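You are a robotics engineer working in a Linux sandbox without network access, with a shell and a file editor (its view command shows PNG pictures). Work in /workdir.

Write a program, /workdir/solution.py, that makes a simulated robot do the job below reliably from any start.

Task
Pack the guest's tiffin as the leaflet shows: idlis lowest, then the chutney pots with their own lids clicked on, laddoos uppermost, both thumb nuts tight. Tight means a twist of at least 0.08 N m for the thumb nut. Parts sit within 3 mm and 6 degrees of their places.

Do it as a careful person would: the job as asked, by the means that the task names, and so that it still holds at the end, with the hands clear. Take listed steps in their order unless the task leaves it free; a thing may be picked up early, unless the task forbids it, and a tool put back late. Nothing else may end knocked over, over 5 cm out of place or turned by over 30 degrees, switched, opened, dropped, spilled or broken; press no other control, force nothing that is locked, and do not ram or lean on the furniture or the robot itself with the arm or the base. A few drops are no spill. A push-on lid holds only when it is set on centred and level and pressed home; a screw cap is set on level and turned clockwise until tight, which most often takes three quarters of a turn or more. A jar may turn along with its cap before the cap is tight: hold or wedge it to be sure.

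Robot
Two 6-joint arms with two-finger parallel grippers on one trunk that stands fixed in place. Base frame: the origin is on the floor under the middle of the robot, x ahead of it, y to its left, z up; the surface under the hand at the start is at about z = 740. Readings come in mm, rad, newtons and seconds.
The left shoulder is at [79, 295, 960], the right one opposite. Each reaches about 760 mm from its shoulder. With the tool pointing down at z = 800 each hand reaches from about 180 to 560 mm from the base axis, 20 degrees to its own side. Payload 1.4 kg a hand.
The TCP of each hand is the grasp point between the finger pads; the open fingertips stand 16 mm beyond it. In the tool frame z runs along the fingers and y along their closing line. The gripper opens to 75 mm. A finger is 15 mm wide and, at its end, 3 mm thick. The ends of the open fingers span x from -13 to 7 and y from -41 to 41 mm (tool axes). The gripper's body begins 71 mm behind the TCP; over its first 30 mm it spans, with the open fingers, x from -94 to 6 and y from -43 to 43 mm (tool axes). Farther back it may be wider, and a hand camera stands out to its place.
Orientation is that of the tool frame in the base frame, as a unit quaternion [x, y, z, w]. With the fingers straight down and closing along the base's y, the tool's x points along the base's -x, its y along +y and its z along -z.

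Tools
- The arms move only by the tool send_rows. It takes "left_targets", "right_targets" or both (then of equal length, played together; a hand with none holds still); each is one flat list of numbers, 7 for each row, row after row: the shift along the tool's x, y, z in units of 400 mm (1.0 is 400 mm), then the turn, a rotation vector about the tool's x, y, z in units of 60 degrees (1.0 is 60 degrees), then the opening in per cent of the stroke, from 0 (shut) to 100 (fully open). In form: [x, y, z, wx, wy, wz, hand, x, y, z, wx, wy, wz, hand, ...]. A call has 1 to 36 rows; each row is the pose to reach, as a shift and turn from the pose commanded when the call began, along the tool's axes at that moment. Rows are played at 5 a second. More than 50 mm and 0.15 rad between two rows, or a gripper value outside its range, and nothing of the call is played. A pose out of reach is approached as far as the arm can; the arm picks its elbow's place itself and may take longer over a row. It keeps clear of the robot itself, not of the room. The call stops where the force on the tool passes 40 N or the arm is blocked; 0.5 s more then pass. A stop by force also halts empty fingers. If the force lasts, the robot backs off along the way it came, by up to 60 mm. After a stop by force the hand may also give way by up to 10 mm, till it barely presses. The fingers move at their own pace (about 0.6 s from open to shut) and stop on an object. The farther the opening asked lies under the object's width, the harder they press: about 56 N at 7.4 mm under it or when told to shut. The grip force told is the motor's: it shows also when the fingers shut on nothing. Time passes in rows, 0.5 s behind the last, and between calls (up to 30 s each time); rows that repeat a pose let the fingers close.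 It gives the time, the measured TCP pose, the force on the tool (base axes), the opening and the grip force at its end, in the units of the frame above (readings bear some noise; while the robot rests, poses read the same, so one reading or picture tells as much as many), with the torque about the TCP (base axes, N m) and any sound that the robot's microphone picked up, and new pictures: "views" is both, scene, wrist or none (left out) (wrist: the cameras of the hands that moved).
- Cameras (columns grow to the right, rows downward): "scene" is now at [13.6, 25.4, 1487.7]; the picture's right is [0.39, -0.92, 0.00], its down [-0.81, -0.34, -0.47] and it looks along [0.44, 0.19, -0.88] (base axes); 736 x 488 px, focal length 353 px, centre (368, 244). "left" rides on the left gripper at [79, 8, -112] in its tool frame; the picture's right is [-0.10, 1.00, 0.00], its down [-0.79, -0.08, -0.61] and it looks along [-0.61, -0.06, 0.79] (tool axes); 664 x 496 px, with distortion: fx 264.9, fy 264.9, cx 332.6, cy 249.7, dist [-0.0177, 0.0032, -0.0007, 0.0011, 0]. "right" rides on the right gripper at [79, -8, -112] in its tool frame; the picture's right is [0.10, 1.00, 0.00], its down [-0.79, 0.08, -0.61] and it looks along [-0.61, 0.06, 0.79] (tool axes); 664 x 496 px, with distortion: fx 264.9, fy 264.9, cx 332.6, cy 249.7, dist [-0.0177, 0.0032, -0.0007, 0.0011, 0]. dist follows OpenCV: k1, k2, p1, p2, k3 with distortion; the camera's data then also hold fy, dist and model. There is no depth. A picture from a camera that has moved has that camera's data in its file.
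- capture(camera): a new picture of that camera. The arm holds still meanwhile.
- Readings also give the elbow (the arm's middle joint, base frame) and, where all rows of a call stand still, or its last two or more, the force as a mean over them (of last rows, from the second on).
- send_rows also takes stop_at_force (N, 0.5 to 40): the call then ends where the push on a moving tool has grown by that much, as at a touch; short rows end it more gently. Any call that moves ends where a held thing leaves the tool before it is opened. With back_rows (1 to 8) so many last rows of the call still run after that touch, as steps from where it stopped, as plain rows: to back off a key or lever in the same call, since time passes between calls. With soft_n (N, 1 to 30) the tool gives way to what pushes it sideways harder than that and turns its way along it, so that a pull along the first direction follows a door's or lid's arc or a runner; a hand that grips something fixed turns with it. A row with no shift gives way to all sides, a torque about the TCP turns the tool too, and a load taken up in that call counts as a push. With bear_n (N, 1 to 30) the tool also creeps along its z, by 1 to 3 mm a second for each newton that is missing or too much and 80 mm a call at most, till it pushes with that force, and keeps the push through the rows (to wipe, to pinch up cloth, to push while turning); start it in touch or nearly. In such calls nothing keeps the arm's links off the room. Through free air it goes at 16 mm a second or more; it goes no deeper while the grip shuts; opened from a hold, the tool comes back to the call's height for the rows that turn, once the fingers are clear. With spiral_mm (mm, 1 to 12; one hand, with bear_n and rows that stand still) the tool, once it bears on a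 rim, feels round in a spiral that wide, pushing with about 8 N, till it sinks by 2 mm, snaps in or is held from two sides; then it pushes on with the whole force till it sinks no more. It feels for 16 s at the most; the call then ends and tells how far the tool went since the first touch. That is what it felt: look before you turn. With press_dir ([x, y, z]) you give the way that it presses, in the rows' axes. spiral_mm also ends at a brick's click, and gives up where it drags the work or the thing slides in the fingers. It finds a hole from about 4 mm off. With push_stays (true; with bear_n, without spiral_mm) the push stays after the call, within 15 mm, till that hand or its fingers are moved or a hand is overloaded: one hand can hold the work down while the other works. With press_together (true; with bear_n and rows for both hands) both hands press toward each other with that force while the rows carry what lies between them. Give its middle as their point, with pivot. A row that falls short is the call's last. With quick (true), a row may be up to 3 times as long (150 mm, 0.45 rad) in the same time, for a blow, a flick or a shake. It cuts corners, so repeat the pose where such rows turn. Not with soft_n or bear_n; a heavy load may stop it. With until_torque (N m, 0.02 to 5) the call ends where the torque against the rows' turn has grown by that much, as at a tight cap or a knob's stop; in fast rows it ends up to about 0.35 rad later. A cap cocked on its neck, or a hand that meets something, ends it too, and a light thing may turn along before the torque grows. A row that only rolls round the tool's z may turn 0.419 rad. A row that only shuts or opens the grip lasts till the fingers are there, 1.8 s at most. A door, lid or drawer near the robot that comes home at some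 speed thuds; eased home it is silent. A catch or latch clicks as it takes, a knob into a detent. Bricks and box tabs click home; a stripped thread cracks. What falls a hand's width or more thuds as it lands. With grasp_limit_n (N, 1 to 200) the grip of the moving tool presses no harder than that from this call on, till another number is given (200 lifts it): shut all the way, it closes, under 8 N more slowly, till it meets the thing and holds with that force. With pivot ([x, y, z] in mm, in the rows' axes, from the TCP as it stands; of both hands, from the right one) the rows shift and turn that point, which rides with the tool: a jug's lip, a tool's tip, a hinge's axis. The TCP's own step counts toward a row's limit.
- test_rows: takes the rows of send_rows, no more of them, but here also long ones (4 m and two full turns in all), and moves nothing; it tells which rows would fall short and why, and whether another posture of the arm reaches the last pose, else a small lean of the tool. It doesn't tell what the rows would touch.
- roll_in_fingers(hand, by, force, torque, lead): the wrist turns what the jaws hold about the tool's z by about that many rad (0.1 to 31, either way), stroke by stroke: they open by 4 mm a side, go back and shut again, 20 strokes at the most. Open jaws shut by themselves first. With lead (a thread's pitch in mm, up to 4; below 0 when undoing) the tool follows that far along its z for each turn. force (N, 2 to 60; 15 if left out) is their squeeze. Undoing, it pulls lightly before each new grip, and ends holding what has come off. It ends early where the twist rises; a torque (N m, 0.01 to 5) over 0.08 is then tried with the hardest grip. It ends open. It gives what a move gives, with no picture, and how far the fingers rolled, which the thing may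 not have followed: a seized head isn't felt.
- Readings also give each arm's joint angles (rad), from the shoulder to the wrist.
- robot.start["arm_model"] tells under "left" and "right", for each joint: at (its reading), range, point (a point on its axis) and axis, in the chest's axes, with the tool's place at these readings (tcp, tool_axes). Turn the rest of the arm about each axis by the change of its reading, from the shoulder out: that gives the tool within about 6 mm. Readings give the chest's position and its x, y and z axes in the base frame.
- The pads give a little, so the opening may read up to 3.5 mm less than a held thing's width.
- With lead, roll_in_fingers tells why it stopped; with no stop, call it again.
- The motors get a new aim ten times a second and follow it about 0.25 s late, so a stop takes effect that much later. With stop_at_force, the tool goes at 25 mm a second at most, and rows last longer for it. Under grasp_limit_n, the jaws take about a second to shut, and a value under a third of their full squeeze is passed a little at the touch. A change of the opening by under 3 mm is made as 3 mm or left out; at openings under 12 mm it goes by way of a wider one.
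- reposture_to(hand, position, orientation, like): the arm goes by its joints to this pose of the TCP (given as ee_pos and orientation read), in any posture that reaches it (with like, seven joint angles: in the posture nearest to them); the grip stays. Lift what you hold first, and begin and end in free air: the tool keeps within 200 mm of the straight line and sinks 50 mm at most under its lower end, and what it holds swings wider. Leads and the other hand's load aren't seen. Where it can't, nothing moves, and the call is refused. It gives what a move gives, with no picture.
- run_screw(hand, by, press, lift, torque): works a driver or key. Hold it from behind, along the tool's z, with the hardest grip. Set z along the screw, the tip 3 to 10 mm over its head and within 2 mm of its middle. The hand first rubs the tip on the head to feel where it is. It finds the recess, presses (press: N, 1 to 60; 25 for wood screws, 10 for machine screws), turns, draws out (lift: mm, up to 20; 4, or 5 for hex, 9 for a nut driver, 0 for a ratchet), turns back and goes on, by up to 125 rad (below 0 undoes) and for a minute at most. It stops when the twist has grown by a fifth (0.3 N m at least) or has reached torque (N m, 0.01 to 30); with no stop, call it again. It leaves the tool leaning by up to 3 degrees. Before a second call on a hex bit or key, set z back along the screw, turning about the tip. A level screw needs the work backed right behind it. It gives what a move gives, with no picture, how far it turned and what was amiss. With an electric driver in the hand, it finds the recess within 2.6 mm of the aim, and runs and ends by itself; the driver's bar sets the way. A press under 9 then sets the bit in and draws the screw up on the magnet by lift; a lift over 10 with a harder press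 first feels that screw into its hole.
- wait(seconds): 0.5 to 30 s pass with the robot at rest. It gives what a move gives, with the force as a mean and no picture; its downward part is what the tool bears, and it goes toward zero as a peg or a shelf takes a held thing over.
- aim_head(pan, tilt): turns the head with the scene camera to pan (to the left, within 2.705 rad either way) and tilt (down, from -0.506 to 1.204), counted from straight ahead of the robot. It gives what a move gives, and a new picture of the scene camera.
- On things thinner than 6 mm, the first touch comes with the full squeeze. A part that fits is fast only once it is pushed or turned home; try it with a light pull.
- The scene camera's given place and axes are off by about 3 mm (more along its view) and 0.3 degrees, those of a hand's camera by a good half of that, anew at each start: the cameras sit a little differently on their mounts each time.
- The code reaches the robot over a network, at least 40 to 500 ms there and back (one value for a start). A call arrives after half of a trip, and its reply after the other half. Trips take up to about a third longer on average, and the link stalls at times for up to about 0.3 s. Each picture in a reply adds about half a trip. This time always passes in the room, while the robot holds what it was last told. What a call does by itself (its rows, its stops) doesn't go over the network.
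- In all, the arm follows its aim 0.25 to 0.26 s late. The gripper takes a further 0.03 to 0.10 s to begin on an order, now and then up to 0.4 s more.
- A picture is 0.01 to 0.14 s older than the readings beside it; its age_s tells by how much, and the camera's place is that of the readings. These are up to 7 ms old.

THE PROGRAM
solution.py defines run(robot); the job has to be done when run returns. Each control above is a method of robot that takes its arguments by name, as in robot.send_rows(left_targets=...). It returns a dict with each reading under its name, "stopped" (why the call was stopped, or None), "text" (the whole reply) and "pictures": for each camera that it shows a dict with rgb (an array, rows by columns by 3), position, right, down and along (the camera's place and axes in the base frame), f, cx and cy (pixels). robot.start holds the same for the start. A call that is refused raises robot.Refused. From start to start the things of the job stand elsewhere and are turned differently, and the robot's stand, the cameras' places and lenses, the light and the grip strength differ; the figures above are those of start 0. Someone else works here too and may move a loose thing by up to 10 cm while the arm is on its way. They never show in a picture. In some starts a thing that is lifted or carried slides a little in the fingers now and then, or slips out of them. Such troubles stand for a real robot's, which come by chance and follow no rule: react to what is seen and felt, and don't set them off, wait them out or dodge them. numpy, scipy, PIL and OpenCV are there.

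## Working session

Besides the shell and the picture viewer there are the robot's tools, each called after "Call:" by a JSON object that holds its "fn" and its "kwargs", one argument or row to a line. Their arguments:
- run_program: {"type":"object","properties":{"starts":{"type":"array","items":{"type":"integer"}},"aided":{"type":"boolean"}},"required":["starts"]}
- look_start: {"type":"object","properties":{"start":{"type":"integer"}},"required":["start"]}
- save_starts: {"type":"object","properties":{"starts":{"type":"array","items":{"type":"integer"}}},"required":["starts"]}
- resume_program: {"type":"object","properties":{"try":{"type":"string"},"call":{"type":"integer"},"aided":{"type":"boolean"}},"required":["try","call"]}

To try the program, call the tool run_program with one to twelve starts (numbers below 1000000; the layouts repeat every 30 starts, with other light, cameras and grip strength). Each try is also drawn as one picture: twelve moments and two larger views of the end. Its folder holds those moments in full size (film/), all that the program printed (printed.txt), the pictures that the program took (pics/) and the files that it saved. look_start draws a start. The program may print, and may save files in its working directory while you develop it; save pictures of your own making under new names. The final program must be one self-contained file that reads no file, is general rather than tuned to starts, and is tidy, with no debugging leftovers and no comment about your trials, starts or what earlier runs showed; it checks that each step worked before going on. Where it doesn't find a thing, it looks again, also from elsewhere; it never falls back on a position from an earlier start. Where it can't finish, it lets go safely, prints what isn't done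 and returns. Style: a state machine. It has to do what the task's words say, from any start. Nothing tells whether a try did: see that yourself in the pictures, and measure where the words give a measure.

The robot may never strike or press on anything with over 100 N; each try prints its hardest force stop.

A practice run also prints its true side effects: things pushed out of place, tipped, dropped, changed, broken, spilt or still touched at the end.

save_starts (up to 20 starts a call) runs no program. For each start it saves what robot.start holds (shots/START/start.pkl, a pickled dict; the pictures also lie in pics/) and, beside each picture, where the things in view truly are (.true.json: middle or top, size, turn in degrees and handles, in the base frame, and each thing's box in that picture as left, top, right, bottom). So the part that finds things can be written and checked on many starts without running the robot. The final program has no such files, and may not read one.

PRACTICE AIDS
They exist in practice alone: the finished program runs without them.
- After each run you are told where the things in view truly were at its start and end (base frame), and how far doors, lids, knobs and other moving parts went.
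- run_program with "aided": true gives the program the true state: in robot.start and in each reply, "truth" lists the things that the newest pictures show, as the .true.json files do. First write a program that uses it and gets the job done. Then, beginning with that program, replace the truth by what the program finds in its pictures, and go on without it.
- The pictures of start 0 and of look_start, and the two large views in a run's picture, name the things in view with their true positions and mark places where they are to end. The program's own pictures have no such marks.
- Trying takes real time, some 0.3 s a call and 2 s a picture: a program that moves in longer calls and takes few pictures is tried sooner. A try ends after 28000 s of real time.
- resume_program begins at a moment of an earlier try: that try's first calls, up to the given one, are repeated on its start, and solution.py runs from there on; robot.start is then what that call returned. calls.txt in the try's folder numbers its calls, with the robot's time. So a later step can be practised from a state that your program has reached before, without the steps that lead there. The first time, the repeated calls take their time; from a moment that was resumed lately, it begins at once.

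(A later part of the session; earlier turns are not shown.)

```bash
cd /workdir; cat src/04_vision.py
```

```text
# ------------------------------------------------------------------ pictures

# For each colour: its hue (blueness + j greenness, relative to the table) and how far that may be off.
HUES = {"table": (0j, 0.06), "tray": (0.2 + 0.57j, 0.13), "steel": (0.29 - 0.03j, 0.11), "white": (0.14 - 0.02j, 0.07),
        "orange": (-1.02 + 0.13j, 0.1), "brass": (-0.6 + 0.17j, 0.09), "salmon": (-0.66 - 0.25j, 0.07),
        "red": (-1.02 - 0.59j, 0.11), "olive": (-0.03 + 0.43j, 0.09), "green": (0.3 + 0.6j, 0.09)}
# The weights of red, green and blue that make its edges stand out, and that of an edge of any sort.
EDGES = {"dark": (-0.1, -0.1, -0.1, 0), "steel": (-1, 0, 1, 0.1), "white": (0, 0, 0, 0.3),
         "orange": (0.4, 0, -0.4, 0.1), "brass": (0.5, 0, -0.5, 0.1),
         "salmon": (0.6, -0.6, 0, 0.18), "red": (0.6, -0.6, 0, 0.18),
         "olive": (-0.35, 0.7, -0.35, 0.18), "green": (-0.35, 0.7, -0.35, 0.18)}


def sample(image, uv):
    """Bilinear values of an image at points of any array shape."""
    flat = np.asarray(uv, np.float32).reshape(-1, 2)
    padded = np.resize(flat, (-(-len(flat) // 512), 512, 2))
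    values = cv2.remap(image, padded, None, cv2.INTER_LINEAR, borderMode=cv2.BORDER_REPLICATE)
    return values.reshape(-1, *image.shape[2:])[:len(flat)].reshape(uv.shape[:-1] + image.shape[2:])


def step_up(values, low, high):
    return np.clip((values - low) / (high - low), 0, 1)


class Picture:
    """One picture with its lens, its colours relative to the table's, and what the hand hides."""

    def __init__(self, data, white=None):
        self.rgb = np.asarray(data["rgb"], np.float32)
        self.focal = np.array([data["f"], data.get("fy", data["f"])], float)
        self.middle = np.array([data["cx"], data["cy"]], float)
        self.lens = np.array(data.get("dist", np.zeros(5)), float)
        axes = Rotation.from_matrix(np.c_[data["right"], data["down"], data["along"]])
        self.given = pose(axes.as_matrix(), data["position"])
        self.size = np.array(self.rgb.shape[1::-1])
        self.hidden = np.zeros(self.rgb.shape[:2], np.uint8)
        self.white = self.table_colour() if white is None else white
        self.colours = cv2.GaussianBlur(self.rgb, (0, 0), 0.7) / self.white.astype(np.float32)
        self.light = self.colours.mean(axis=2)

    def project(self, points):
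        """Pixels of points given in the camera's axes."""
        depth = np.maximum(points[..., 2], 0.3 * norm(points))
        x, y = points[..., 0] / depth, points[..., 1] / depth
        k1, k2, p1, p2, k3 = self.lens
        r2 = x * x + y * y
        gain = 1 + r2 * (k1 + r2 * (k2 + r2 * k3))
        bent = np.stack([x * gain + 2 * p1 * x * y + p2 * (r2 + 2 * x * x),
                         y * gain + 2 * p2 * x * y + p1 * (r2 + 2 * y * y)], axis=-1)
        return bent * self.focal + self.middle

    def shows(self, uv):
        inside = np.all((uv > 3) & (uv < self.size - 4), axis=-1)
        return inside & (sample(self.hidden, uv) == 0)

    def hide(self, points, margin=4):
        """Marks the convex body around these points (camera axes) as hiding what is behind it."""
        hull = cv2.convexHull(np.round(self.project(points)).astype(np.int32))
        cv2.fillConvexPoly(self.hidden, hull, 255)
        cv2.polylines(self.hidden, [hull], True, 255, 2 * margin + 1)

    def hide_hand(self, tool, width):
        """Marks what the hand hides, given the tool's pose in the camera's axes."""
        for upper, lower in itertools.pairwise(FINGER[:, 0]):
            for side in (1, -1):
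                slab = np.vstack([finger_section(upper, width), finger_section(lower, width)])
                self.hide(carry(tool, slab * [1, side, 1]), 2)
        self.hide(carry(tool, list(itertools.product(*HAND_BOXES[0].T))))

    def table_colour(self):
        """The commonest colour where the table must be, scaled so that the table's light is 100."""
        x, y = np.meshgrid(np.arange(300, 700, 8.0), np.arange(-450, 550, 8.0))
        uv = self.project(carry(inverse(self.given), np.c_[x.ravel(), y.ravel(), np.full(x.size, TABLE_Z)]))
        seen = sample(cv2.GaussianBlur(self.rgb, (0, 0), 1.5), uv[self.shows(uv)])
        seen = seen[(seen.mean(axis=1) > 45) & (seen.max(axis=1) < 250)]
        hues = seen / seen.mean(axis=1, keepdims=True)
        hue, light = np.array([1.02, 1.03, 0.95]), 100.0
        for reach in (0.12, 0.08, 0.05, 0.04, 0.04):
            near = norm(hues - hue) < reach
            if near.sum() > 20:
                hue, light = np.median(hues[near], axis=0), np.median(seen[near].mean(axis=1))
        return hue * light / 100


def contrast(colour, inside, outside):
    """How well a part of this colour shows where its edge runs between these two."""
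    *weights, plain = EDGES[colour]
    return np.maximum((inside - outside) @ np.array(weights, np.float32), plain * norm(inside - outside))


def likeness(colours, colour):
    """How far colours (relative to the table's) belong to a class, from 0 to 1."""
    r, g, b = np.moveaxis(colours, -1, 0)
    light = (r + g + b) / 3 + 3
    if colour == "dark":
        return step_up(light, 62, 48) * step_up(b - r, -6, 0)
    hue, (own, tolerance) = ((b - r) + 1j * (g - (r + b) / 2)) / light, HUES[colour]
    if abs(own) < 0.4:
        return step_up(np.abs(hue - own), 2 * tolerance, tolerance) * step_up(light, *((40, 60) if own else (8, 20)))
    off = (hue - own) * abs(own) / own      # sheen pales a strong colour more than it shifts it
    return step_up(np.hypot(0.4 * off.real, off.imag), 2 * tolerance, tolerance) * step_up(light, 8, 20)


def silhouette(picture, skin, placed):
    """Points of a convex body's edge as seen (part axes), their pixels and the outward normals there."""
    uv = picture.project(carry(placed, skin))
    corners = cv2.convexHull(uv.astype(np.float32), returnPoints=False)[:, 0]
    corners = np.r_[corners, corners[0]]
    length = np.r_[0, np.cumsum(norm(np.diff(uv[corners], axis=0)))]
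    stations = np.linspace(0, length[-1], 48, endpoint=False)
    points = np.stack([np.interp(stations, length, column) for column in skin[corners].T], axis=1)
    uv = picture.project(carry(placed, points))
    across = (np.roll(uv, -1, axis=0) - np.roll(uv, 1, axis=0))[:, ::-1] * [1, -1]
    across *= (np.sign(np.sum(across * (uv - uv.mean(axis=0)), axis=1)) / (norm(across) + 1e-9))[:, None]
    return points, uv, across


def contour(picture, kind, placed):
    """The same for any part: a flat one is known by the outline of its top face."""
    if kind.outline is None:
        return silhouette(picture, kind.skin, placed)
    points, normals, along = np.hsplit(kind.outline, 3)
    uv, ahead, out = (picture.project(carry(placed, p)) for p in (points, points + 0.2 * along, points + 0.2 * normals))
    across = (ahead - uv)[:, ::-1] * [1, -1]
    across *= (np.sign(np.sum(across * (out - uv), axis=1)) / (norm(across) + 1e-9))[:, None]
    return points, uv, across


def find_edges(picture, colour, uv, normals, reach):
    """For each contour point, the offset along its normal at which the colour ends, and if it is clear."""
    offsets = np.arange(-reach - 1, reach + 1.1, 0.5)
    line = uv[:, None] + offsets[:, None] * normals[:, None]
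    aside = normals[:, None, ::-1] * [1, -1]
    profile = sum(sample(picture.colours, line + k * aside) for k in (-1, 0, 1)) / 3
    drop = contrast(colour, profile[:, :-2], profile[:, 2:])
    offsets = offsets[1:-1]
    peaks = (drop[:, 1:-1] >= drop[:, :-2]) & (drop[:, 1:-1] >= drop[:, 2:])
    best = 1 + np.argmax(peaks * drop[:, 1:-1] * np.exp(-0.5 * (offsets[1:-1] / reach) ** 2), axis=1)
    rows = np.arange(len(uv))
    before, top, after = drop[rows, best - 1], drop[rows, best], drop[rows, best + 1]
    found = offsets[best] + 0.25 * np.clip((after - before) / (2 * top - before - after + 1e-6), -1, 1)
    return found, peaks[rows, best - 1] & (top > 0.6 + 0.02 * sample(picture.light, uv))


@dataclass
class Sighting:
    """A part's pose in a camera's axes.  For a twist t away from it the misfit is root @ t - pull."""
    kind: Kind
    placed: np.ndarray
    root: np.ndarray
    pull: np.ndarray
    seen: float         # share of the contour that was in view
    support: float      # share of that which the picture bears out
    fill: float         # how well the colour inside suits
    scatter: float      # px


def in_view(picture, kind, placed, visible):
    """The part of a contour that a picture shows, and what share that is."""
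    points, uv, normals = contour(picture, kind, placed)
    shown = picture.shows(uv) & picture.shows(uv + 3 * normals)
    if visible is not None:
        shown &= visible(carry(placed, points))
    return points[shown], uv[shown], normals[shown], shown.mean()


def seek(picture, contours, origin, slack, tries=300):
    """The twist about `origin`, of covariance `slack`, that lays contours best on the edges of their colours.

    Each contour is a colour, points in the camera's axes and their normals in the picture.
    """
    chance = np.random.default_rng(0)
    firmness, middle, scatter = np.linalg.inv(slack), np.zeros(6), slack
    for count in (3 * tries, tries, tries, tries, tries):
        twists = np.vstack([middle, chance.multivariate_normal(middle, scatter, count, method="eigh")])
        turns = Rotation.from_rotvec(twists[:, :3]).as_matrix().transpose(0, 2, 1)
        drops = []
        for colour, points, normals in contours:
            uv = picture.project((points - origin) @ turns + origin + twists[:, None, 3:])
            span = np.clip(0.3 * norm(uv.std(axis=0)).mean(), 1.5, 5.0) * normals
            drop = contrast(colour, sample(picture.colours, uv - span), sample(picture.colours, uv + span))
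            drops.append(np.clip(drop / (sample(picture.light, uv) + 20), -0.12, 0.12) * picture.shows(uv))
        score = np.hstack(drops).mean(axis=1) / 0.12 - 0.006 * np.sum(twists @ firmness * twists, axis=1)
        best = twists[np.argsort(-score)[:12]]
        middle, scatter = best[0], (best - best[0]).T @ (best - best[0]) / 12 + 0.1 * scatter
    return middle


def fit(picture, kind, guess, slack, visible=None):
    """Fits a part's contour to a picture, starting from its pose `guess` in the camera's axes.

    slack is the covariance of that guess as a twist; visible tells which points nothing hides.
    """
    if guess[2, 3] < 40:
        return None
    points, uv, normals, seen = in_view(picture, kind, guess, visible)
    if len(points) < 12:
        return None
    some = slice(None, None, 1 + len(points) // 50)
    start = seek(picture, [(kind.colour, carry(guess, points[some]), normals[some])], guess[:3, 3], slack, 150)
    placed, firmness = nudged(guess, start), np.linalg.inv(slack)
    for window, tolerance in ((4, 3.0), (3, 2.0), (2, 1.4), (2, 1.2)):
        points, uv, normals, seen = in_view(picture, kind, placed, visible)
        if len(points) < 12:
            return None
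        offsets, clear = find_edges(picture, kind.colour, uv, normals, window)
        at = carry(placed, points)
        slopes = np.stack([np.sum((picture.project(at + 0.1 * e) - uv) * normals, axis=1) / 0.1
                           for e in np.eye(3)], axis=1)
        turns = np.cross(at - placed[:3, 3], slopes)
        if kind.skin is not None:
            turns -= np.outer(turns @ placed[:3, 2], placed[:3, 2])
        J = np.c_[turns, slopes, np.ones(len(at))]
        prior = np.pad(firmness, (0, 1))
        prior[6, 6] = 1 / 0.3 ** 2
        back = np.r_[twist_between(placed, guess), 0]
        step = np.zeros(7)
        for limit in (2 * tolerance, 1.4 * tolerance, tolerance):
            weights = clear * np.clip(1 - ((offsets - J @ step) / limit) ** 2, 0, 1) ** 2 / 0.5 ** 2
            step = np.linalg.solve(J.T @ (J * weights[:, None]) + prior, J.T @ (weights * offsets) + prior @ back)
        placed = nudged(placed, step[:6])
    misfit = offsets - J[:, :6] @ step[:6] - np.clip(step[6], -0.5, 0.5)
    good = clear & (np.abs(misfit) < 0.9)
    if good.sum() < 10:
        return None
    # Errors that all points share (blur, a slightly wrong model) bound what a contour can tell.
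    shared = np.c_[0.3 * J[:, 6], 0.15 * normals, 0.5 * DEG * J[:, :3], 0.15 * J[:, 3:6]]
    root_weights = np.sqrt(weights)[:, None]
    A, B = np.c_[J[:, :6], offsets - J[:, :6] @ step[:6]] * root_weights, shared * root_weights
    normal = A.T @ A - A.T @ B @ np.linalg.solve(B.T @ B + np.eye(B.shape[1]), B.T @ A)
    values, vectors = np.linalg.eigh(normal[:6, :6])
    keep = values > 1e-3
    root = (vectors[:, keep] * np.sqrt(values[keep])).T
    pull = vectors[:, keep].T @ normal[:6, 6] / np.sqrt(values[keep])
    fill = likeness(sample(picture.colours, uv - 2 * normals), kind.colour).mean()
    return Sighting(kind, placed, root, pull, seen, good.mean(), fill, np.sqrt(np.mean(misfit[good] ** 2)))


# The table's plan, in square cells.
CELL = 2.5
PLAN = np.dstack(np.meshgrid(np.arange(140, 860, CELL), np.arange(-600, 820, CELL), indexing="ij"))


def cells(xy):
    """Column and row in the plan."""
    return (xy - PLAN[0, 0])[..., ::-1] / CELL


def plan_view(picture, lens, z):
    """The picture's colours laid out on a level plane, and where that is in view."""
    uv = picture.project(carry(inverse(lens), np.dstack([PLAN, np.full(PLAN.shape[:2], z)])))
    return sample(picture.colours, uv), picture.shows(uv)


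def square(size):
    return np.ones((2 * int(size / CELL / 2) + 1,) * 2, np.uint8)


def footprint(kind, placed, xy, margin=0.0):
    """Which of these places a part covers, seen from above."""
    return np.any([norm(xy - carry(placed, [x, 0, 0])[:2]) < radius + margin for x, _, radius, *_ in kind.drums], axis=0)


@functools.cache
def stencil(kind, yaw):
    """Weighs the inside of a part's edge against its surroundings."""
    span = CELL * np.arange(-int(kind.radius / CELL) - 7, int(kind.radius / CELL) + 8)
    xy, placed = np.dstack(np.meshgrid(span, span, indexing="ij")), pose(rot_z(yaw), np.zeros(3))
    inner, outer = (footprint(kind, placed, xy, high) & ~footprint(kind, placed, xy, low)
                    for low, high in ((-12, -1.5), (4, 11)))
    return (inner / inner.sum() - outer / outer.sum()).astype(np.float32)


def candidates(picture, lens, kind):
    """Poses on the table at which a picture looks like a kind of part, best first."""
    colours, shown = plan_view(picture, lens, kind.floor + kind.face)
    like = np.where(shown, likeness(colours, kind.colour), 0.25).astype(np.float32)
    yaws = np.arange(0, 180, 10) * DEG if kind.skin is None else [0.0]
    scores = np.array([cv2.filter2D(like, -1, stencil(kind, yaw)) for yaw in yaws])
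    best = scores.max(axis=0) * shown
    for _ in range(kind.count + 5):
        at = np.unravel_index(np.argmax(best), best.shape)
        if best[at] < 0.35:
            return
        yield pose(rot_z(yaws[np.argmax(scores[:, at[0], at[1]])]), [*PLAN[at], kind.floor])
        cv2.circle(best, (int(at[1]), int(at[0])), int((15 + kind.radius) / CELL), 0, -1)


def ring_around(picture, kind, placed):
    _, uv, normals = silhouette(picture, kind.skin if kind.outline is None else kind.outline[:, :3], placed)
    return uv + (2 + 5 * picture.focal[0] / placed[2, 3]) * normals


def floor_under(picture, sighting):
    """The height of what a sighted part lies on."""
    around = sample(picture.colours, ring_around(picture, sighting.kind, sighting.placed))
    return TRAY_Z if likeness(around, "tray").mean() > (0.2 if sighting.kind.food else 0.7) else TABLE_Z


def lies_free(picture, kind, placed):
    """How far a part at this pose has table or tray all round it, from 0 to 1."""
    ring = ring_around(picture, kind, placed)
    around = sample(picture.colours, ring)
    ground = np.max([likeness(around, "table"), likeness(around, "tray"), 0.7 * likeness(around, "dark")], axis=0)
    return np.where(picture.shows(ring), ground * (1 - likeness(around, kind.colour)), 0.6).mean()


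def merit(picture, sighting):
    """How sure it is, from 0 to 1, that a sighting shows a loose part of its kind."""
    kind, placed = sighting.kind, sighting.placed
    sure = sighting.support * step_up(sighting.fill, 0.1, 0.6) * step_up(lies_free(picture, kind, placed), 0.35, 0.7)
    if kind in (FRAME, LID):
        points = np.vstack([arc(0, kind.face + 2, radius, spacing=radius / 2)[:, :3] for radius in (4, 40)])
        middle, rest = np.split(sample(picture.light, picture.project(carry(placed, points))), 2)
        knob = step_up(np.median(middle) / (np.median(rest) + 1), 0.9, 0.7)
        sure *= min(1.0, 1.15 * knob) if kind is LID else 1 - knob
    return sure * step_up(sighting.seen, 0.45, 0.8)
```

```bash
cd /workdir; cat src/05_belief.py
```

```text
# ------------------------------------------------------------------ estimation

class Belief:
    """A Kalman filter's joint covariance.  The estimates themselves live in their owners."""

    def __init__(self):
        self.P = np.zeros((0, 0))
        self.owners = []

    def enrol(self, owner, sigmas):
        start = len(self.P)
        owner.slot = slice(start, start + len(sigmas))
        self.P = np.pad(self.P, (0, len(sigmas)))
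        self.owners.append(owner)
        self.loosen(owner, sigmas)

    def loosen(self, owner, sigmas):
        self.P[owner.slot, owner.slot] += np.diag(np.square(sigmas))

    def fade(self, owner, kept, sigmas):
        """Keeps only a share of what is known about an error that wanders."""
        self.P[owner.slot] *= kept
        self.P[:, owner.slot] *= kept
        self.loosen(owner, np.sqrt(1 - kept ** 2) * np.asarray(sigmas))

    def redefine(self, owner, slopes):
        """Makes an owner's error the given linear function of all errors."""
        self.P[owner.slot] = slopes @ self.P
        self.P[:, owner.slot] = self.P @ slopes.T

    def surprises(self, measures):
        """For each measure (slopes, misfit), how badly it agrees with the belief and all the others."""
        H, misfit = np.vstack([m[0] for m in measures]), np.concatenate([m[1] for m in measures])
        weight = np.linalg.inv(H @ self.P @ H.T + np.eye(len(H)))
        pull, ends = weight @ misfit, np.cumsum([0] + [len(m[1]) for m in measures])
        return [pull[a:b] @ np.linalg.solve(weight[a:b, a:b], pull[a:b]) for a, b in zip(ends, ends[1:])]

    def update(self, measure):
        """Takes in a measurement of unit noise; measure() gives its slopes and misfit as things stand."""
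        taken = np.zeros(len(self.P))
        for _ in range(3):
            H, misfit = measure()
            gain = np.linalg.solve(H @ self.P @ H.T + np.eye(len(H)), H @ self.P).T
            step = gain @ (misfit + H @ taken) - taken
            for owner in self.owners:
                owner.correct(step[owner.slot])
            taken += step
            if np.abs(step).max() < 0.5:
                break
        self.P -= gain @ H @ self.P
        self.P = (self.P + self.P.T) / 2


def spread(tilt, yaw, side, height):
    """Standard deviations of a twist, from degrees and mm."""
    return np.array([tilt * DEG, tilt * DEG, yaw * DEG, side, side, height])


class Body:
    """A rigid body whose pose on its parent (or in the room) is uncertain."""

    def __init__(self, belief, parent, local, sigmas):
        self.belief, self.parent, self.local = belief, parent, local
        belief.enrol(self, sigmas)

    def correct(self, step):
        self.local = nudged(self.local, step)

    def pose(self):
        return self.local if self.parent is None else self.parent.pose() @ self.local

    def slopes(self):
        """How this body's twist in the room depends on all errors."""
        if self.parent is None:
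            J, axes = np.zeros((6, len(self.belief.P))), np.eye(6)
        else:
            above = self.parent.pose()
            J, axes = lever(above[:3, :3] @ self.local[:3, 3]) @ self.parent.slopes(), in_axes(above)
        J[:, self.slot] += axes
        return J

    def seen_from(self, other):
        """This body's pose in the axes of another, and the slopes of that."""
        mine = self.pose()
        if other is None:
            return mine, self.slopes()
        theirs = other.pose()
        J = self.slopes() - lever(mine[:3, 3] - theirs[:3, 3]) @ other.slopes()
        return inverse(theirs) @ mine, in_axes(theirs).T @ J

    def doubt(self, other=None):
        """Standard deviations of this body's twist in the axes of another."""
        J = self.seen_from(other)[1]
        return np.sqrt(np.sum(J @ self.belief.P * J, axis=1))

    def pass_to(self, parent, sigmas):
        """Rides on another parent from now on; the change may have shifted it."""
        self.local, J = self.seen_from(parent)
        self.parent = parent
        self.belief.redefine(self, J)
        self.belief.loosen(self, sigmas)

    def reset(self, parent, local, sigmas):
        self.parent, self.local = parent, local
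        self.belief.fade(self, 0.0, sigmas)

    def loosen(self, sigmas, pivot):
        """Allows for a turn about a point (parent's axes), and for a shift."""
        root = lever(self.local[:3, 3] - pivot) * sigmas
        self.belief.P[self.slot, self.slot] += root @ root.T


class Linkage:
    """Tells where an arm's tool truly is: its joints are off their zeros, sag and have play.

    The errors are six joint offsets, the sag of three joints, the swivel's play, and the base's lean and shift.
    """

    PLAY = 0.12 * DEG
    WRIST_LEVER = 250.0     # the readings make up for most of the way that the wrist strays
    USUAL = np.r_[np.array([0, 0, 0, 0, 0, 0, 0.38, 0.95, 0, 0.1, 0, -0.7]) * DEG, 0, 0, 1]
    SIGMAS = np.r_[np.array([0.35, 0.4, 0.4, 2.8, 2.1, 2.4, 0.12, 0.3, 0.4, 0.03, 0.2, 0.4]) * DEG, 3.5, 4.0, 2.0]

    def __init__(self, belief, chain):
        self.belief, self.chain = belief, chain
        self.errors = self.USUAL
        self.q, self.reading, self.flank, self.memo = chain.at, chain.tool, 0.0, None
        belief.enrol(self, self.SIGMAS)

    def correct(self, step):
        self.errors, self.memo = self.errors + step, None

    def read(self, q, reading):
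        swing = self.chain.angles(reading)[0] - self.chain.angles(self.reading)[0]
        self.flank = np.clip(self.flank - swing / self.PLAY, -1, 1)
        self.q, self.reading, self.memo = q, reading, None

    def bent(self, q, reading):
        """The true pose for a reading, and how its twist depends on the errors."""
        nominal, points, axes = self.chain.frames(q)
        loads = np.sum(np.cross(carry(nominal, GRIPPER_MIDDLE) - points, -UP) * axes, axis=1) / 300
        at_joints, at_base = np.zeros((2, 6, len(self.errors)))
        at_joints[:, :10] = np.c_[np.eye(6), np.diag(loads)[:, [1, 3, 4]], np.eye(6)[0] * self.flank]
        at_base[[0, 1, 3, 4, 5], 10:] = np.eye(5)
        at_joints[0, 4], at_base[3, 3] = 0.28, self.WRIST_LEVER
        true, points, axes = self.chain.frames(q + at_joints @ self.errors)
        true, base = true @ inverse(nominal) @ reading, pose(np.eye(3), self.chain.base)
        turning = np.c_[axes, np.cross(axes, true[:3, 3] - points)].T
        J = turning @ at_joints + lever(true[:3, 3] - self.chain.base) @ at_base
        return nudged(base, at_base @ self.errors) @ inverse(base) @ true, J

    def postures(self, poses):
        """For any array of true poses, the joint angles as they truly are and as they will read."""
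        moved = np.array(poses)
        moved[..., :3, 3] -= self.errors[12:] + [self.WRIST_LEVER * self.errors[3], 0, 0]
        return np.array([self.chain.solve(poses), self.chain.solve(moved) - self.errors[:6]])

    def straying(self, poses):
        """How far the elbow is off its reading there; this grows as the arm stretches out."""
        true, read = self.postures(poses)[..., 2]
        return np.nan_to_num(true - read, nan=0.4)

    def reading_for(self, true):
        """What the arm must read for its tool to be truly at this pose."""
        reading = true
        for _ in range(3):
            q = self.chain.solve(reading)
            if np.isnan(q).any():
                break
            reading = reading @ inverse(self.bent(q, reading)[0]) @ true
        return reading

    def pose(self):
        self.memo = self.memo or self.bent(self.q, self.reading)
        return self.memo[0]

    def slopes(self):
        self.pose()
        J = np.zeros((6, len(self.belief.P)))
        J[:, self.slot] = self.memo[1]
        return J
```

```bash
cd /workdir; cat src/06_world.py
```

```text
# ------------------------------------------------------------------ the table and what is on it

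LYING = spread(0.1, 10, 15, 0.2)
WANDER = spread(0.09, 0.09, 0.35, 0.35)
SLIDING = spread(5, 5, 3, 3) * [1, 1, 1, 1, 0.3, 1]
TRUSTED, SURE, AT_ODDS = 0.55, 0.75, 30.0


class Thing(Body):
    def __init__(self, belief, kind):
        super().__init__(belief, None, np.eye(4), LYING)
        self.kind = kind
        self.doubted = False    # it was not seen where it should have been
        self.pinch = None       # where it is held, tool axes
        self.failed_grasps = []

    @property
    def held(self):
        return self.parent is not None and not isinstance(self.parent, Thing)

    @property
    def loose(self):
        return self.parent is None

    def jolt(self, share=1.0):
        """Allows for this thing's having been bumped, or having slid in the fingers."""
        if self.held:
            self.loosen(share * (SLIDING if self.kind.skin is None else SLIDING * [0.3, 0.5, 0, 1, 1, 1]), self.pinch)
        elif self.loose:
            self.belief.loosen(self, share * spread(0, 5, 8, 0))
        else:
            guided = self.parent.kind is not TIN
            self.belief.loosen(self, share * (spread(0, 0.3, 0.3, 0) if guided else spread(0, 0, 3, 0)))
            self.parent.jolt(share if guided else 0.5 * share)

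    def put_on(self, base):
        """Takes it that this thing was let go on another, or on the table, and may have settled."""
        placed = self.pose()
        if base is None:
            floor = TRAY_Z if self.kind.food and placed[2, 3] > (TABLE_Z + TRAY_Z) / 2 else TABLE_Z
            return self.reset(None, pose(rot_z(yaw_of(placed)), [*placed[:2, 3], floor]), spread(0.1, 3, 3, 0.2))
        self.pass_to(base, spread(2, 1.5, 1.5, 1.5) if self.kind.skin is None else spread(0.5, 0, 2.0, 1.0))
        if self.kind.skin is not None:
            self.local = pose(np.eye(3), self.local[:3, 3])

    def align_with(self, place):
        """Of a part's two like ends, calls that one its first which points the way of `place`."""
        if self.local[:3, 0] @ place[:3, 0] < 0:
            self.local = self.local @ pose(rot_z(np.pi), np.zeros(3))

    def seat(self, place, guided):
        """Takes it that this thing rests level at the height of its place, and right on it if it is guided."""
        if guided:
            self.reset(self.parent, place, spread(0.15, 0.4, 0.4, 0.4))
        else:
            self.reset(self.parent, pose(np.eye(3), [*self.local[:2, 3], place[2, 3]]), spread(0.2, 0, 1.0, 0.4))

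    def hides(self, eye, points):
        """Which of these points (base frame) this thing covers for an eye above them."""
        back = inverse(self.pose())
        points, rays = carry(back, points), carry(back, eye) - carry(back, points)
        rays /= norm(rays)[:, None]
        z, climb = points[:, 2], rays[:, 2]
        hidden = np.zeros(len(points), bool)
        for x, bore, radius, low, high, rounding in self.kind.drums:
            start, flat = points[:, :2] - [x, 0], rays[:, :2]
            a, b = np.sum(flat * flat, axis=1) + 1e-9, np.sum(start * flat, axis=1)
            room = b * b - a * (np.sum(start * start, axis=1) - (radius + 0.7 - 0.15 * rounding) ** 2)
            near, far = ((-b + sign * np.sqrt(np.maximum(room, 0))) / a for sign in (-1, 1))
            entry = np.where((norm(start) < bore) & (z > low), far, np.maximum(near, 4))
            hidden |= (room > 0) & (far > 4) & (z + entry * climb < high - 0.2 * rounding) & (z + far * climb > low)
        return hidden


def opened(mask, size):
    """What remains of a region of the plan when all that is narrower than `size` is taken away."""
    return cv2.morphologyEx(mask.astype(np.uint8), cv2.MORPH_OPEN, square(size)) > 0


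def distance_to(mask):
    """The distance from a region of the plan, negative within it."""
    outside, inside = (cv2.distanceTransform(m.astype(np.uint8), cv2.DIST_L2, 5) for m in (~mask, mask))
    return np.clip(CELL * (outside - inside), -200, 200)


def hull_of(xy):
    mask = np.zeros(PLAN.shape[:2], np.uint8)
    if len(xy):
        cv2.fillConvexPoly(mask, cv2.convexHull(np.round(cells(xy)).astype(np.int32)), 1)
    return mask > 0


class Room:
    """The fixed things on and around the table, as the head sees them.

    Large pale things (walls, leaflets) count as tall and may lean away; others count as low.
    """

    def __init__(self):
        self.bare, self.green, self.pale = np.zeros((3, *PLAN.shape[:2]), bool)
        self.tall, self.low, self.tray = np.full((3, *PLAN.shape[:2]), 200, np.float32)
        self.front, self.eye = PLAN[0, 0, 0], None

    def take_in(self, picture, lens):
        colours, shown = plan_view(picture, lens, TABLE_Z + 5)
        self.bare |= shown & (likeness(colours, "table") > 0.5) & (colours.mean(axis=2) > 40)
        self.green |= shown & (likeness(colours, "tray") > 0.5)
        self.pale |= shown & (colours[..., 2] > 1.07 * colours[..., 0]) & (colours.mean(axis=2) > 60)
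        self.eye = lens[:3, 3]

    def work_out(self, things):
        """Makes the maps of distances, leaving out what the known things hide."""
        for thing in things:
            for solid in [solid for solid in thing.kind.drums if solid[2] > ROD_RADIUS]:
                points = carry(thing.pose(), skin_of([solid], 8.0))
                shadow = self.eye + (points - self.eye) * (self.eye[2] - TABLE_Z) / (self.eye[2] - points[:, 2:])
                self.bare |= hull_of(np.vstack([points, shadow])[:, :2])
        _, labels, stats, _ = cv2.connectedComponentsWithStats(opened(self.green, 8).astype(np.uint8))
        tray = hull_of(PLAN[(labels > 0) & (stats[labels, cv2.CC_STAT_AREA] * CELL ** 2 > 8000)])
        solid = ~opened(self.bare, 22) & (distance_to(tray) > 12)
        share = (~solid).mean(axis=1)
        first = np.argmax(share > 0.6 * share.max())
        solid[:first + 8] = opened(solid, 60)[first + 8]
        solid = opened(solid, 20)
        tall = opened(solid & ~opened(~self.pale, 70), 110)
        self.front = PLAN[first, 0, 0]
        self.tall, self.low, self.tray = distance_to(tall), distance_to(solid), distance_to(tray)

    def gaps(self, points):
        """How far points are from the robot's stand, from the fixed things and from the tray's rim."""
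        x, y, z = points.T
        height, at = z - TABLE_Z, cells(points[:, :2])
        return np.minimum.reduce([np.maximum(x - 150, z - 925), x - 90,
                                  sample(self.tall, cells(np.c_[x - 0.6 * height, y])) + 8,
                                  np.maximum(sample(self.low, at) + 0.3 * height, height - 110),
                                  np.maximum(np.abs(sample(self.tray, at) + 4) - 4, height - 10)])

    def free(self, points):
        """How far within the bare table these places lie, or within the tray if they are at its height."""
        at = cells(points[..., :2])
        table = np.minimum.reduce([points[..., 0] - self.front, sample(self.low, at), sample(self.tray, at)])
        return np.where(points[..., 2] > TABLE_Z + 2, -sample(self.tray, at) - 6, table)


def adrift(camera):
    """Whether too little is known of a camera's axes to look for each thing by itself."""
    return norm(camera.doubt()[:3]) > 1.2 * DEG


class World:
    """All that is known of the things, and the means to learn more from a picture."""

    def __init__(self):
        self.belief = Belief()
        self.things = []
        self.missing = [Thing(self.belief, kind) for kind in KINDS for _ in range(kind.count)]
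        self.room = Room()

    def of_kind(self, kind):
        return [thing for thing in self.things if thing.kind is kind]

    def lose(self, thing):
        self.things.remove(thing)
        self.missing.append(thing)
        thing.reset(None, thing.pose(), LYING)

    def measure(self, camera, body, sighting):
        placed, J = body.seen_from(camera)
        return sighting.root @ J, sighting.pull - sighting.root @ twist_between(sighting.placed, placed)

    def take_in(self, camera, pairs):
        """Updates the belief with pairs of a body and its sighting."""
        def measure():
            slopes, misfits = zip(*(self.measure(camera, *pair) for pair in pairs))
            return np.vstack(slopes), np.concatenate(misfits)
        if pairs:
            self.belief.update(measure)

    def in_plain_view(self, camera, kind, placed, things):
        """A test for points (camera axes) of a part at this pose: that none of these things covers them."""
        lens = camera.pose()
        way = placed[:3, 3] - lens[:3, 3]
        between = [other for other in things if norm(np.cross(other.pose()[:3, 3] - lens[:3, 3], way)) / norm(way)
                   < other.kind.radius + kind.radius + other.kind.height + kind.height]

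        def visible(points):
            points = carry(lens, points)
            return ~np.any([np.zeros(len(points), bool)] + [other.hides(lens[:3, 3], points) for other in between], axis=0)
        return visible

    def uncovered(self, camera, thing):
        others = [other for other in self.things if other is not thing or thing.kind.skin is None]
        return self.in_plain_view(camera, thing.kind, thing.pose(), others)

    def slack(self, camera, thing):
        """A thing's pose in a camera's axes, and generously how far it may be off."""
        placed, J = thing.seen_from(camera)
        root = in_axes(inverse(camera.pose())) * spread(0.3, 0.5, 1.0, 1.0)
        return placed, 2 * J @ self.belief.P @ J.T + root @ root.T

    def orient(self, picture, camera):
        """Finds how a camera that is not yet calibrated looks at the known things."""
        contours = []
        for thing in self.things:
            placed = thing.seen_from(camera)[0]
            if 60 < placed[2, 3] and norm(placed[:3, 3]) < 520:
                points, _, normals, seen = in_view(picture, thing.kind, placed, None)
                some = slice(None, None, 1 + len(points) // 24)
                if seen > 0.5:
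                    contours.append((thing.kind.colour, carry(placed, points[some]), normals[some]))
        if contours:
            J = in_axes(camera.pose()).T @ camera.slopes()
            return seek(picture, contours, np.zeros(3), 1.5 * J @ self.belief.P @ J.T, 700)
        return np.zeros(6)

    def tin_around(self, point):
        for tin in self.of_kind(TIN):
            x, y, z = carry(inverse(tin.pose()), point)
            if np.hypot(x, y) < TIN_RADIUS and 0 < z < TIN_TOP:
                return tin

    def recognise(self, picture, thing, placed, slack, visible, least):
        kind = thing.kind.in_shade if self.tin_around(thing.pose()[:3, 3]) else thing.kind
        sighting = fit(picture, kind, placed, slack, visible)
        if sighting and sighting.support > least and sighting.seen > 0.25 and (sighting.fill > 0.25 or not thing.loose):
            return sighting

    def follow(self, picture, camera):
        """Refines all things that a picture shows; gives the sightings that agree with each other."""
        lost_bearings = adrift(camera)
        turned_by = nudged(np.eye(4), self.orient(picture, camera)) if lost_bearings else np.eye(4)
        found, shares = {}, {}
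        for thing in self.things:
            placed, slack = self.slack(camera, thing)
            if lost_bearings:
                placed, slack = turned_by @ placed, np.diag(spread(1.5, 1.5, 5, 5) ** 2)
            visible = None if lost_bearings else self.uncovered(camera, thing)
            shares[thing] = in_view(picture, thing.kind, placed, visible)[3] if placed[2, 3] > 40 else 0.0
            if shares[thing] > 0.2 and (sighting := self.recognise(picture, thing, placed, slack, visible, TRUSTED)):
                found[thing] = sighting
        while found:
            surprises = self.belief.surprises([self.measure(camera, *pair) for pair in found.items()])
            if max(surprises) < AT_ODDS:
                break
            del found[list(found)[np.argmax(surprises)]]
        if lost_bearings and len(found) < max(3, sum(share > 0.7 for share in shares.values()) / 2):
            return {}
        self.take_in(camera, list(found.items()))
        for thing in sorted(shares, key=lambda thing: -shares[thing] * thing.kind.radius):
            if thing not in found and shares[thing] > 0.35 and (sighting := self.trace(picture, camera, thing)):
                found[thing] = sighting
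            if thing in found or shares[thing] > 0.7:
                thing.doubted = thing not in found
        return found

    def trace(self, picture, camera, thing):
        """Looks for a thing a little way off its place."""
        calm = self.belief.P.copy()
        thing.jolt()
        sighting = self.recognise(picture, thing, *self.slack(camera, thing), self.uncovered(camera, thing), SURE)
        if sighting and sighting.seen > 0.35 and self.belief.surprises([self.measure(camera, thing, sighting)])[0] < AT_ODDS:
            self.take_in(camera, [(thing, sighting)])
            return sighting
        self.belief.P = calm

    def discover(self, picture, camera, wanted, least=SURE):
        """Looks all over a picture for things that are missing or are not where they were."""
        lens, wanted, found = camera.pose(), list(wanted), {}
        root = in_axes(inverse(lens)) * spread(0.4, 8, 5, 3)

        def lying_at(placed):
            return [thing for thing in self.things if not thing.held and footprint(thing.kind, thing.pose(), placed[:2, 3], 5)]

        others = [thing for thing in self.things if thing not in wanted]
        sightings = []
        for kind in [kind for kind in KINDS if any(thing.kind is kind for thing in wanted)]:
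            for placed in candidates(picture, lens, kind):
                if not set(lying_at(placed)) & set(others) and lies_free(picture, kind, inverse(lens) @ placed) > 0.4:
                    sightings.append(fit(picture, kind, inverse(lens) @ placed, root @ root.T,
                                         self.in_plain_view(camera, kind, placed, others)))
        for sighting in sorted(filter(None, sightings), key=lambda s: -merit(picture, s)):
            placed = lens @ sighting.placed
            placed = pose(rot_z(yaw_of(placed)), [*placed[:2, 3], floor_under(picture, sighting)])
            ofkind = [thing for thing in wanted if thing.kind is sighting.kind]
            if merit(picture, sighting) < least or not ofkind or not set(lying_at(placed)) <= set(wanted):
                continue
            thing = min(ofkind, key=lambda t: 150.0 if t in self.missing else norm(t.pose()[:3, 3] - placed[:3, 3]))
            for other in lying_at(placed):
                self.lose(other)
            if thing in self.missing:
                self.missing.remove(thing)
                self.things.append(thing)
            wanted.remove(thing)
            thing.reset(None, placed, LYING)
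            thing.doubted, found[thing] = False, sighting
            self.take_in(camera, [(thing, sighting)])
        return found

    def rummage(self, picture, camera, tin):
        """Looks for missing things on the floor of a tin."""
        found = {}
        for thing in [thing for thing in self.missing if thing.kind.skin is not None]:
            taken = [other.pose()[:3, 3] for other in self.things if other.parent is tin]
            for spot in [np.zeros(3), *arc(0, 0, 24, spacing=18)[:, :3]]:
                thing.reset(tin, pose(np.eye(3), spot + TIN_FLOOR * UP), spread(0.5, 0, 6, 1))
                sighting = self.recognise(picture, thing, *self.slack(camera, thing), self.uncovered(camera, thing), SURE)
                if sighting and sighting.seen > 0.5 and all(norm(carry(camera.pose(), sighting.placed[:3, 3]) - at) > 28 for at in taken):
                    self.missing.remove(thing)
                    self.things.append(thing)
                    self.take_in(camera, [(thing, sighting)])
                    thing.doubted, found[thing] = False, sighting
                    break
        return found

    def unaccounted(self):
        bases = [thing.parent for thing in self.things]
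        return self.missing + [thing for thing in self.things if thing.doubted and thing.loose and thing not in bases]


class Hand:
    """The estimate of where one gripper and its camera truly are."""

    def __init__(self, world, start, side):
        self.world, self.side = world, side
        self.chain = Chain(start, side)
        self.linkage = Linkage(world.belief, self.chain)
        self.tool = Body(world.belief, self.linkage, np.eye(4), WANDER)
        mount = inverse(self.chain.tool) @ Picture(start["pictures"][side], np.ones(3)).given
        self.camera = Body(world.belief, self.tool, mount, spread(0.2, 0.2, 1.6, 1.6))
        self.width, self.whites = STROKE, []

    @property
    def calibrated(self):
        return not adrift(self.camera)

    def read(self, reply):
        reading = pose(Rotation.from_quat(reply[self.side + "_orientation"]).as_matrix(), reply[self.side + "_ee_pos"])
        moved = twist_between(self.linkage.reading, reading)
        way = norm(moved[3:]) + 200 * norm(moved[:3])
        self.width = reply[self.side + "_width"]
        if way > 0.6:
            self.linkage.read(np.array(reply[self.side + "_joint angles"])[Chain.MOVING], reading)
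            kept = 0.93 * np.exp(-way / 200)
            self.tool.local = blend(np.eye(4), self.tool.local, kept)
            stretched = 1 + min(self.linkage.straying(self.linkage.pose()) / 0.13, 3) ** 2
            self.world.belief.fade(self.tool, kept, WANDER * np.repeat([1, stretched], 3))

    def picture(self, reply):
        """The hand camera's picture; its first pictures, from high above, tell the table's colour."""
        if len(self.whites) < 5:
            self.whites.append(Picture(reply["pictures"][self.side]).white)
        picture = Picture(reply["pictures"][self.side], np.median(self.whites, axis=0))
        picture.hide_hand(inverse(self.camera.local), self.width)
        return picture

    def find_fingers(self, picture):
        """Learns how the camera sits from the outline of the fully open fingers."""
        sighting = fit(picture, FINGERS, inverse(self.camera.local), np.diag(spread(0.2, 0.2, 2, 2) ** 2))
        if sighting and sighting.support > 0.7:
            self.world.take_in(self.camera, [(self.tool, sighting)])


class Head:
    def __init__(self, world):
        self.world = world
        self.neck = Body(world.belief, None, np.eye(4), np.zeros(6))
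        self.camera = Body(world.belief, self.neck, np.eye(4), spread(0.3, 0.3, 2.5, 4.0))

    def picture(self, reply):
        picture = Picture(reply["pictures"]["scene"])
        self.neck.reset(None, picture.given, spread(0.05, 0.05, 0.5, 0.5))
        return picture
```

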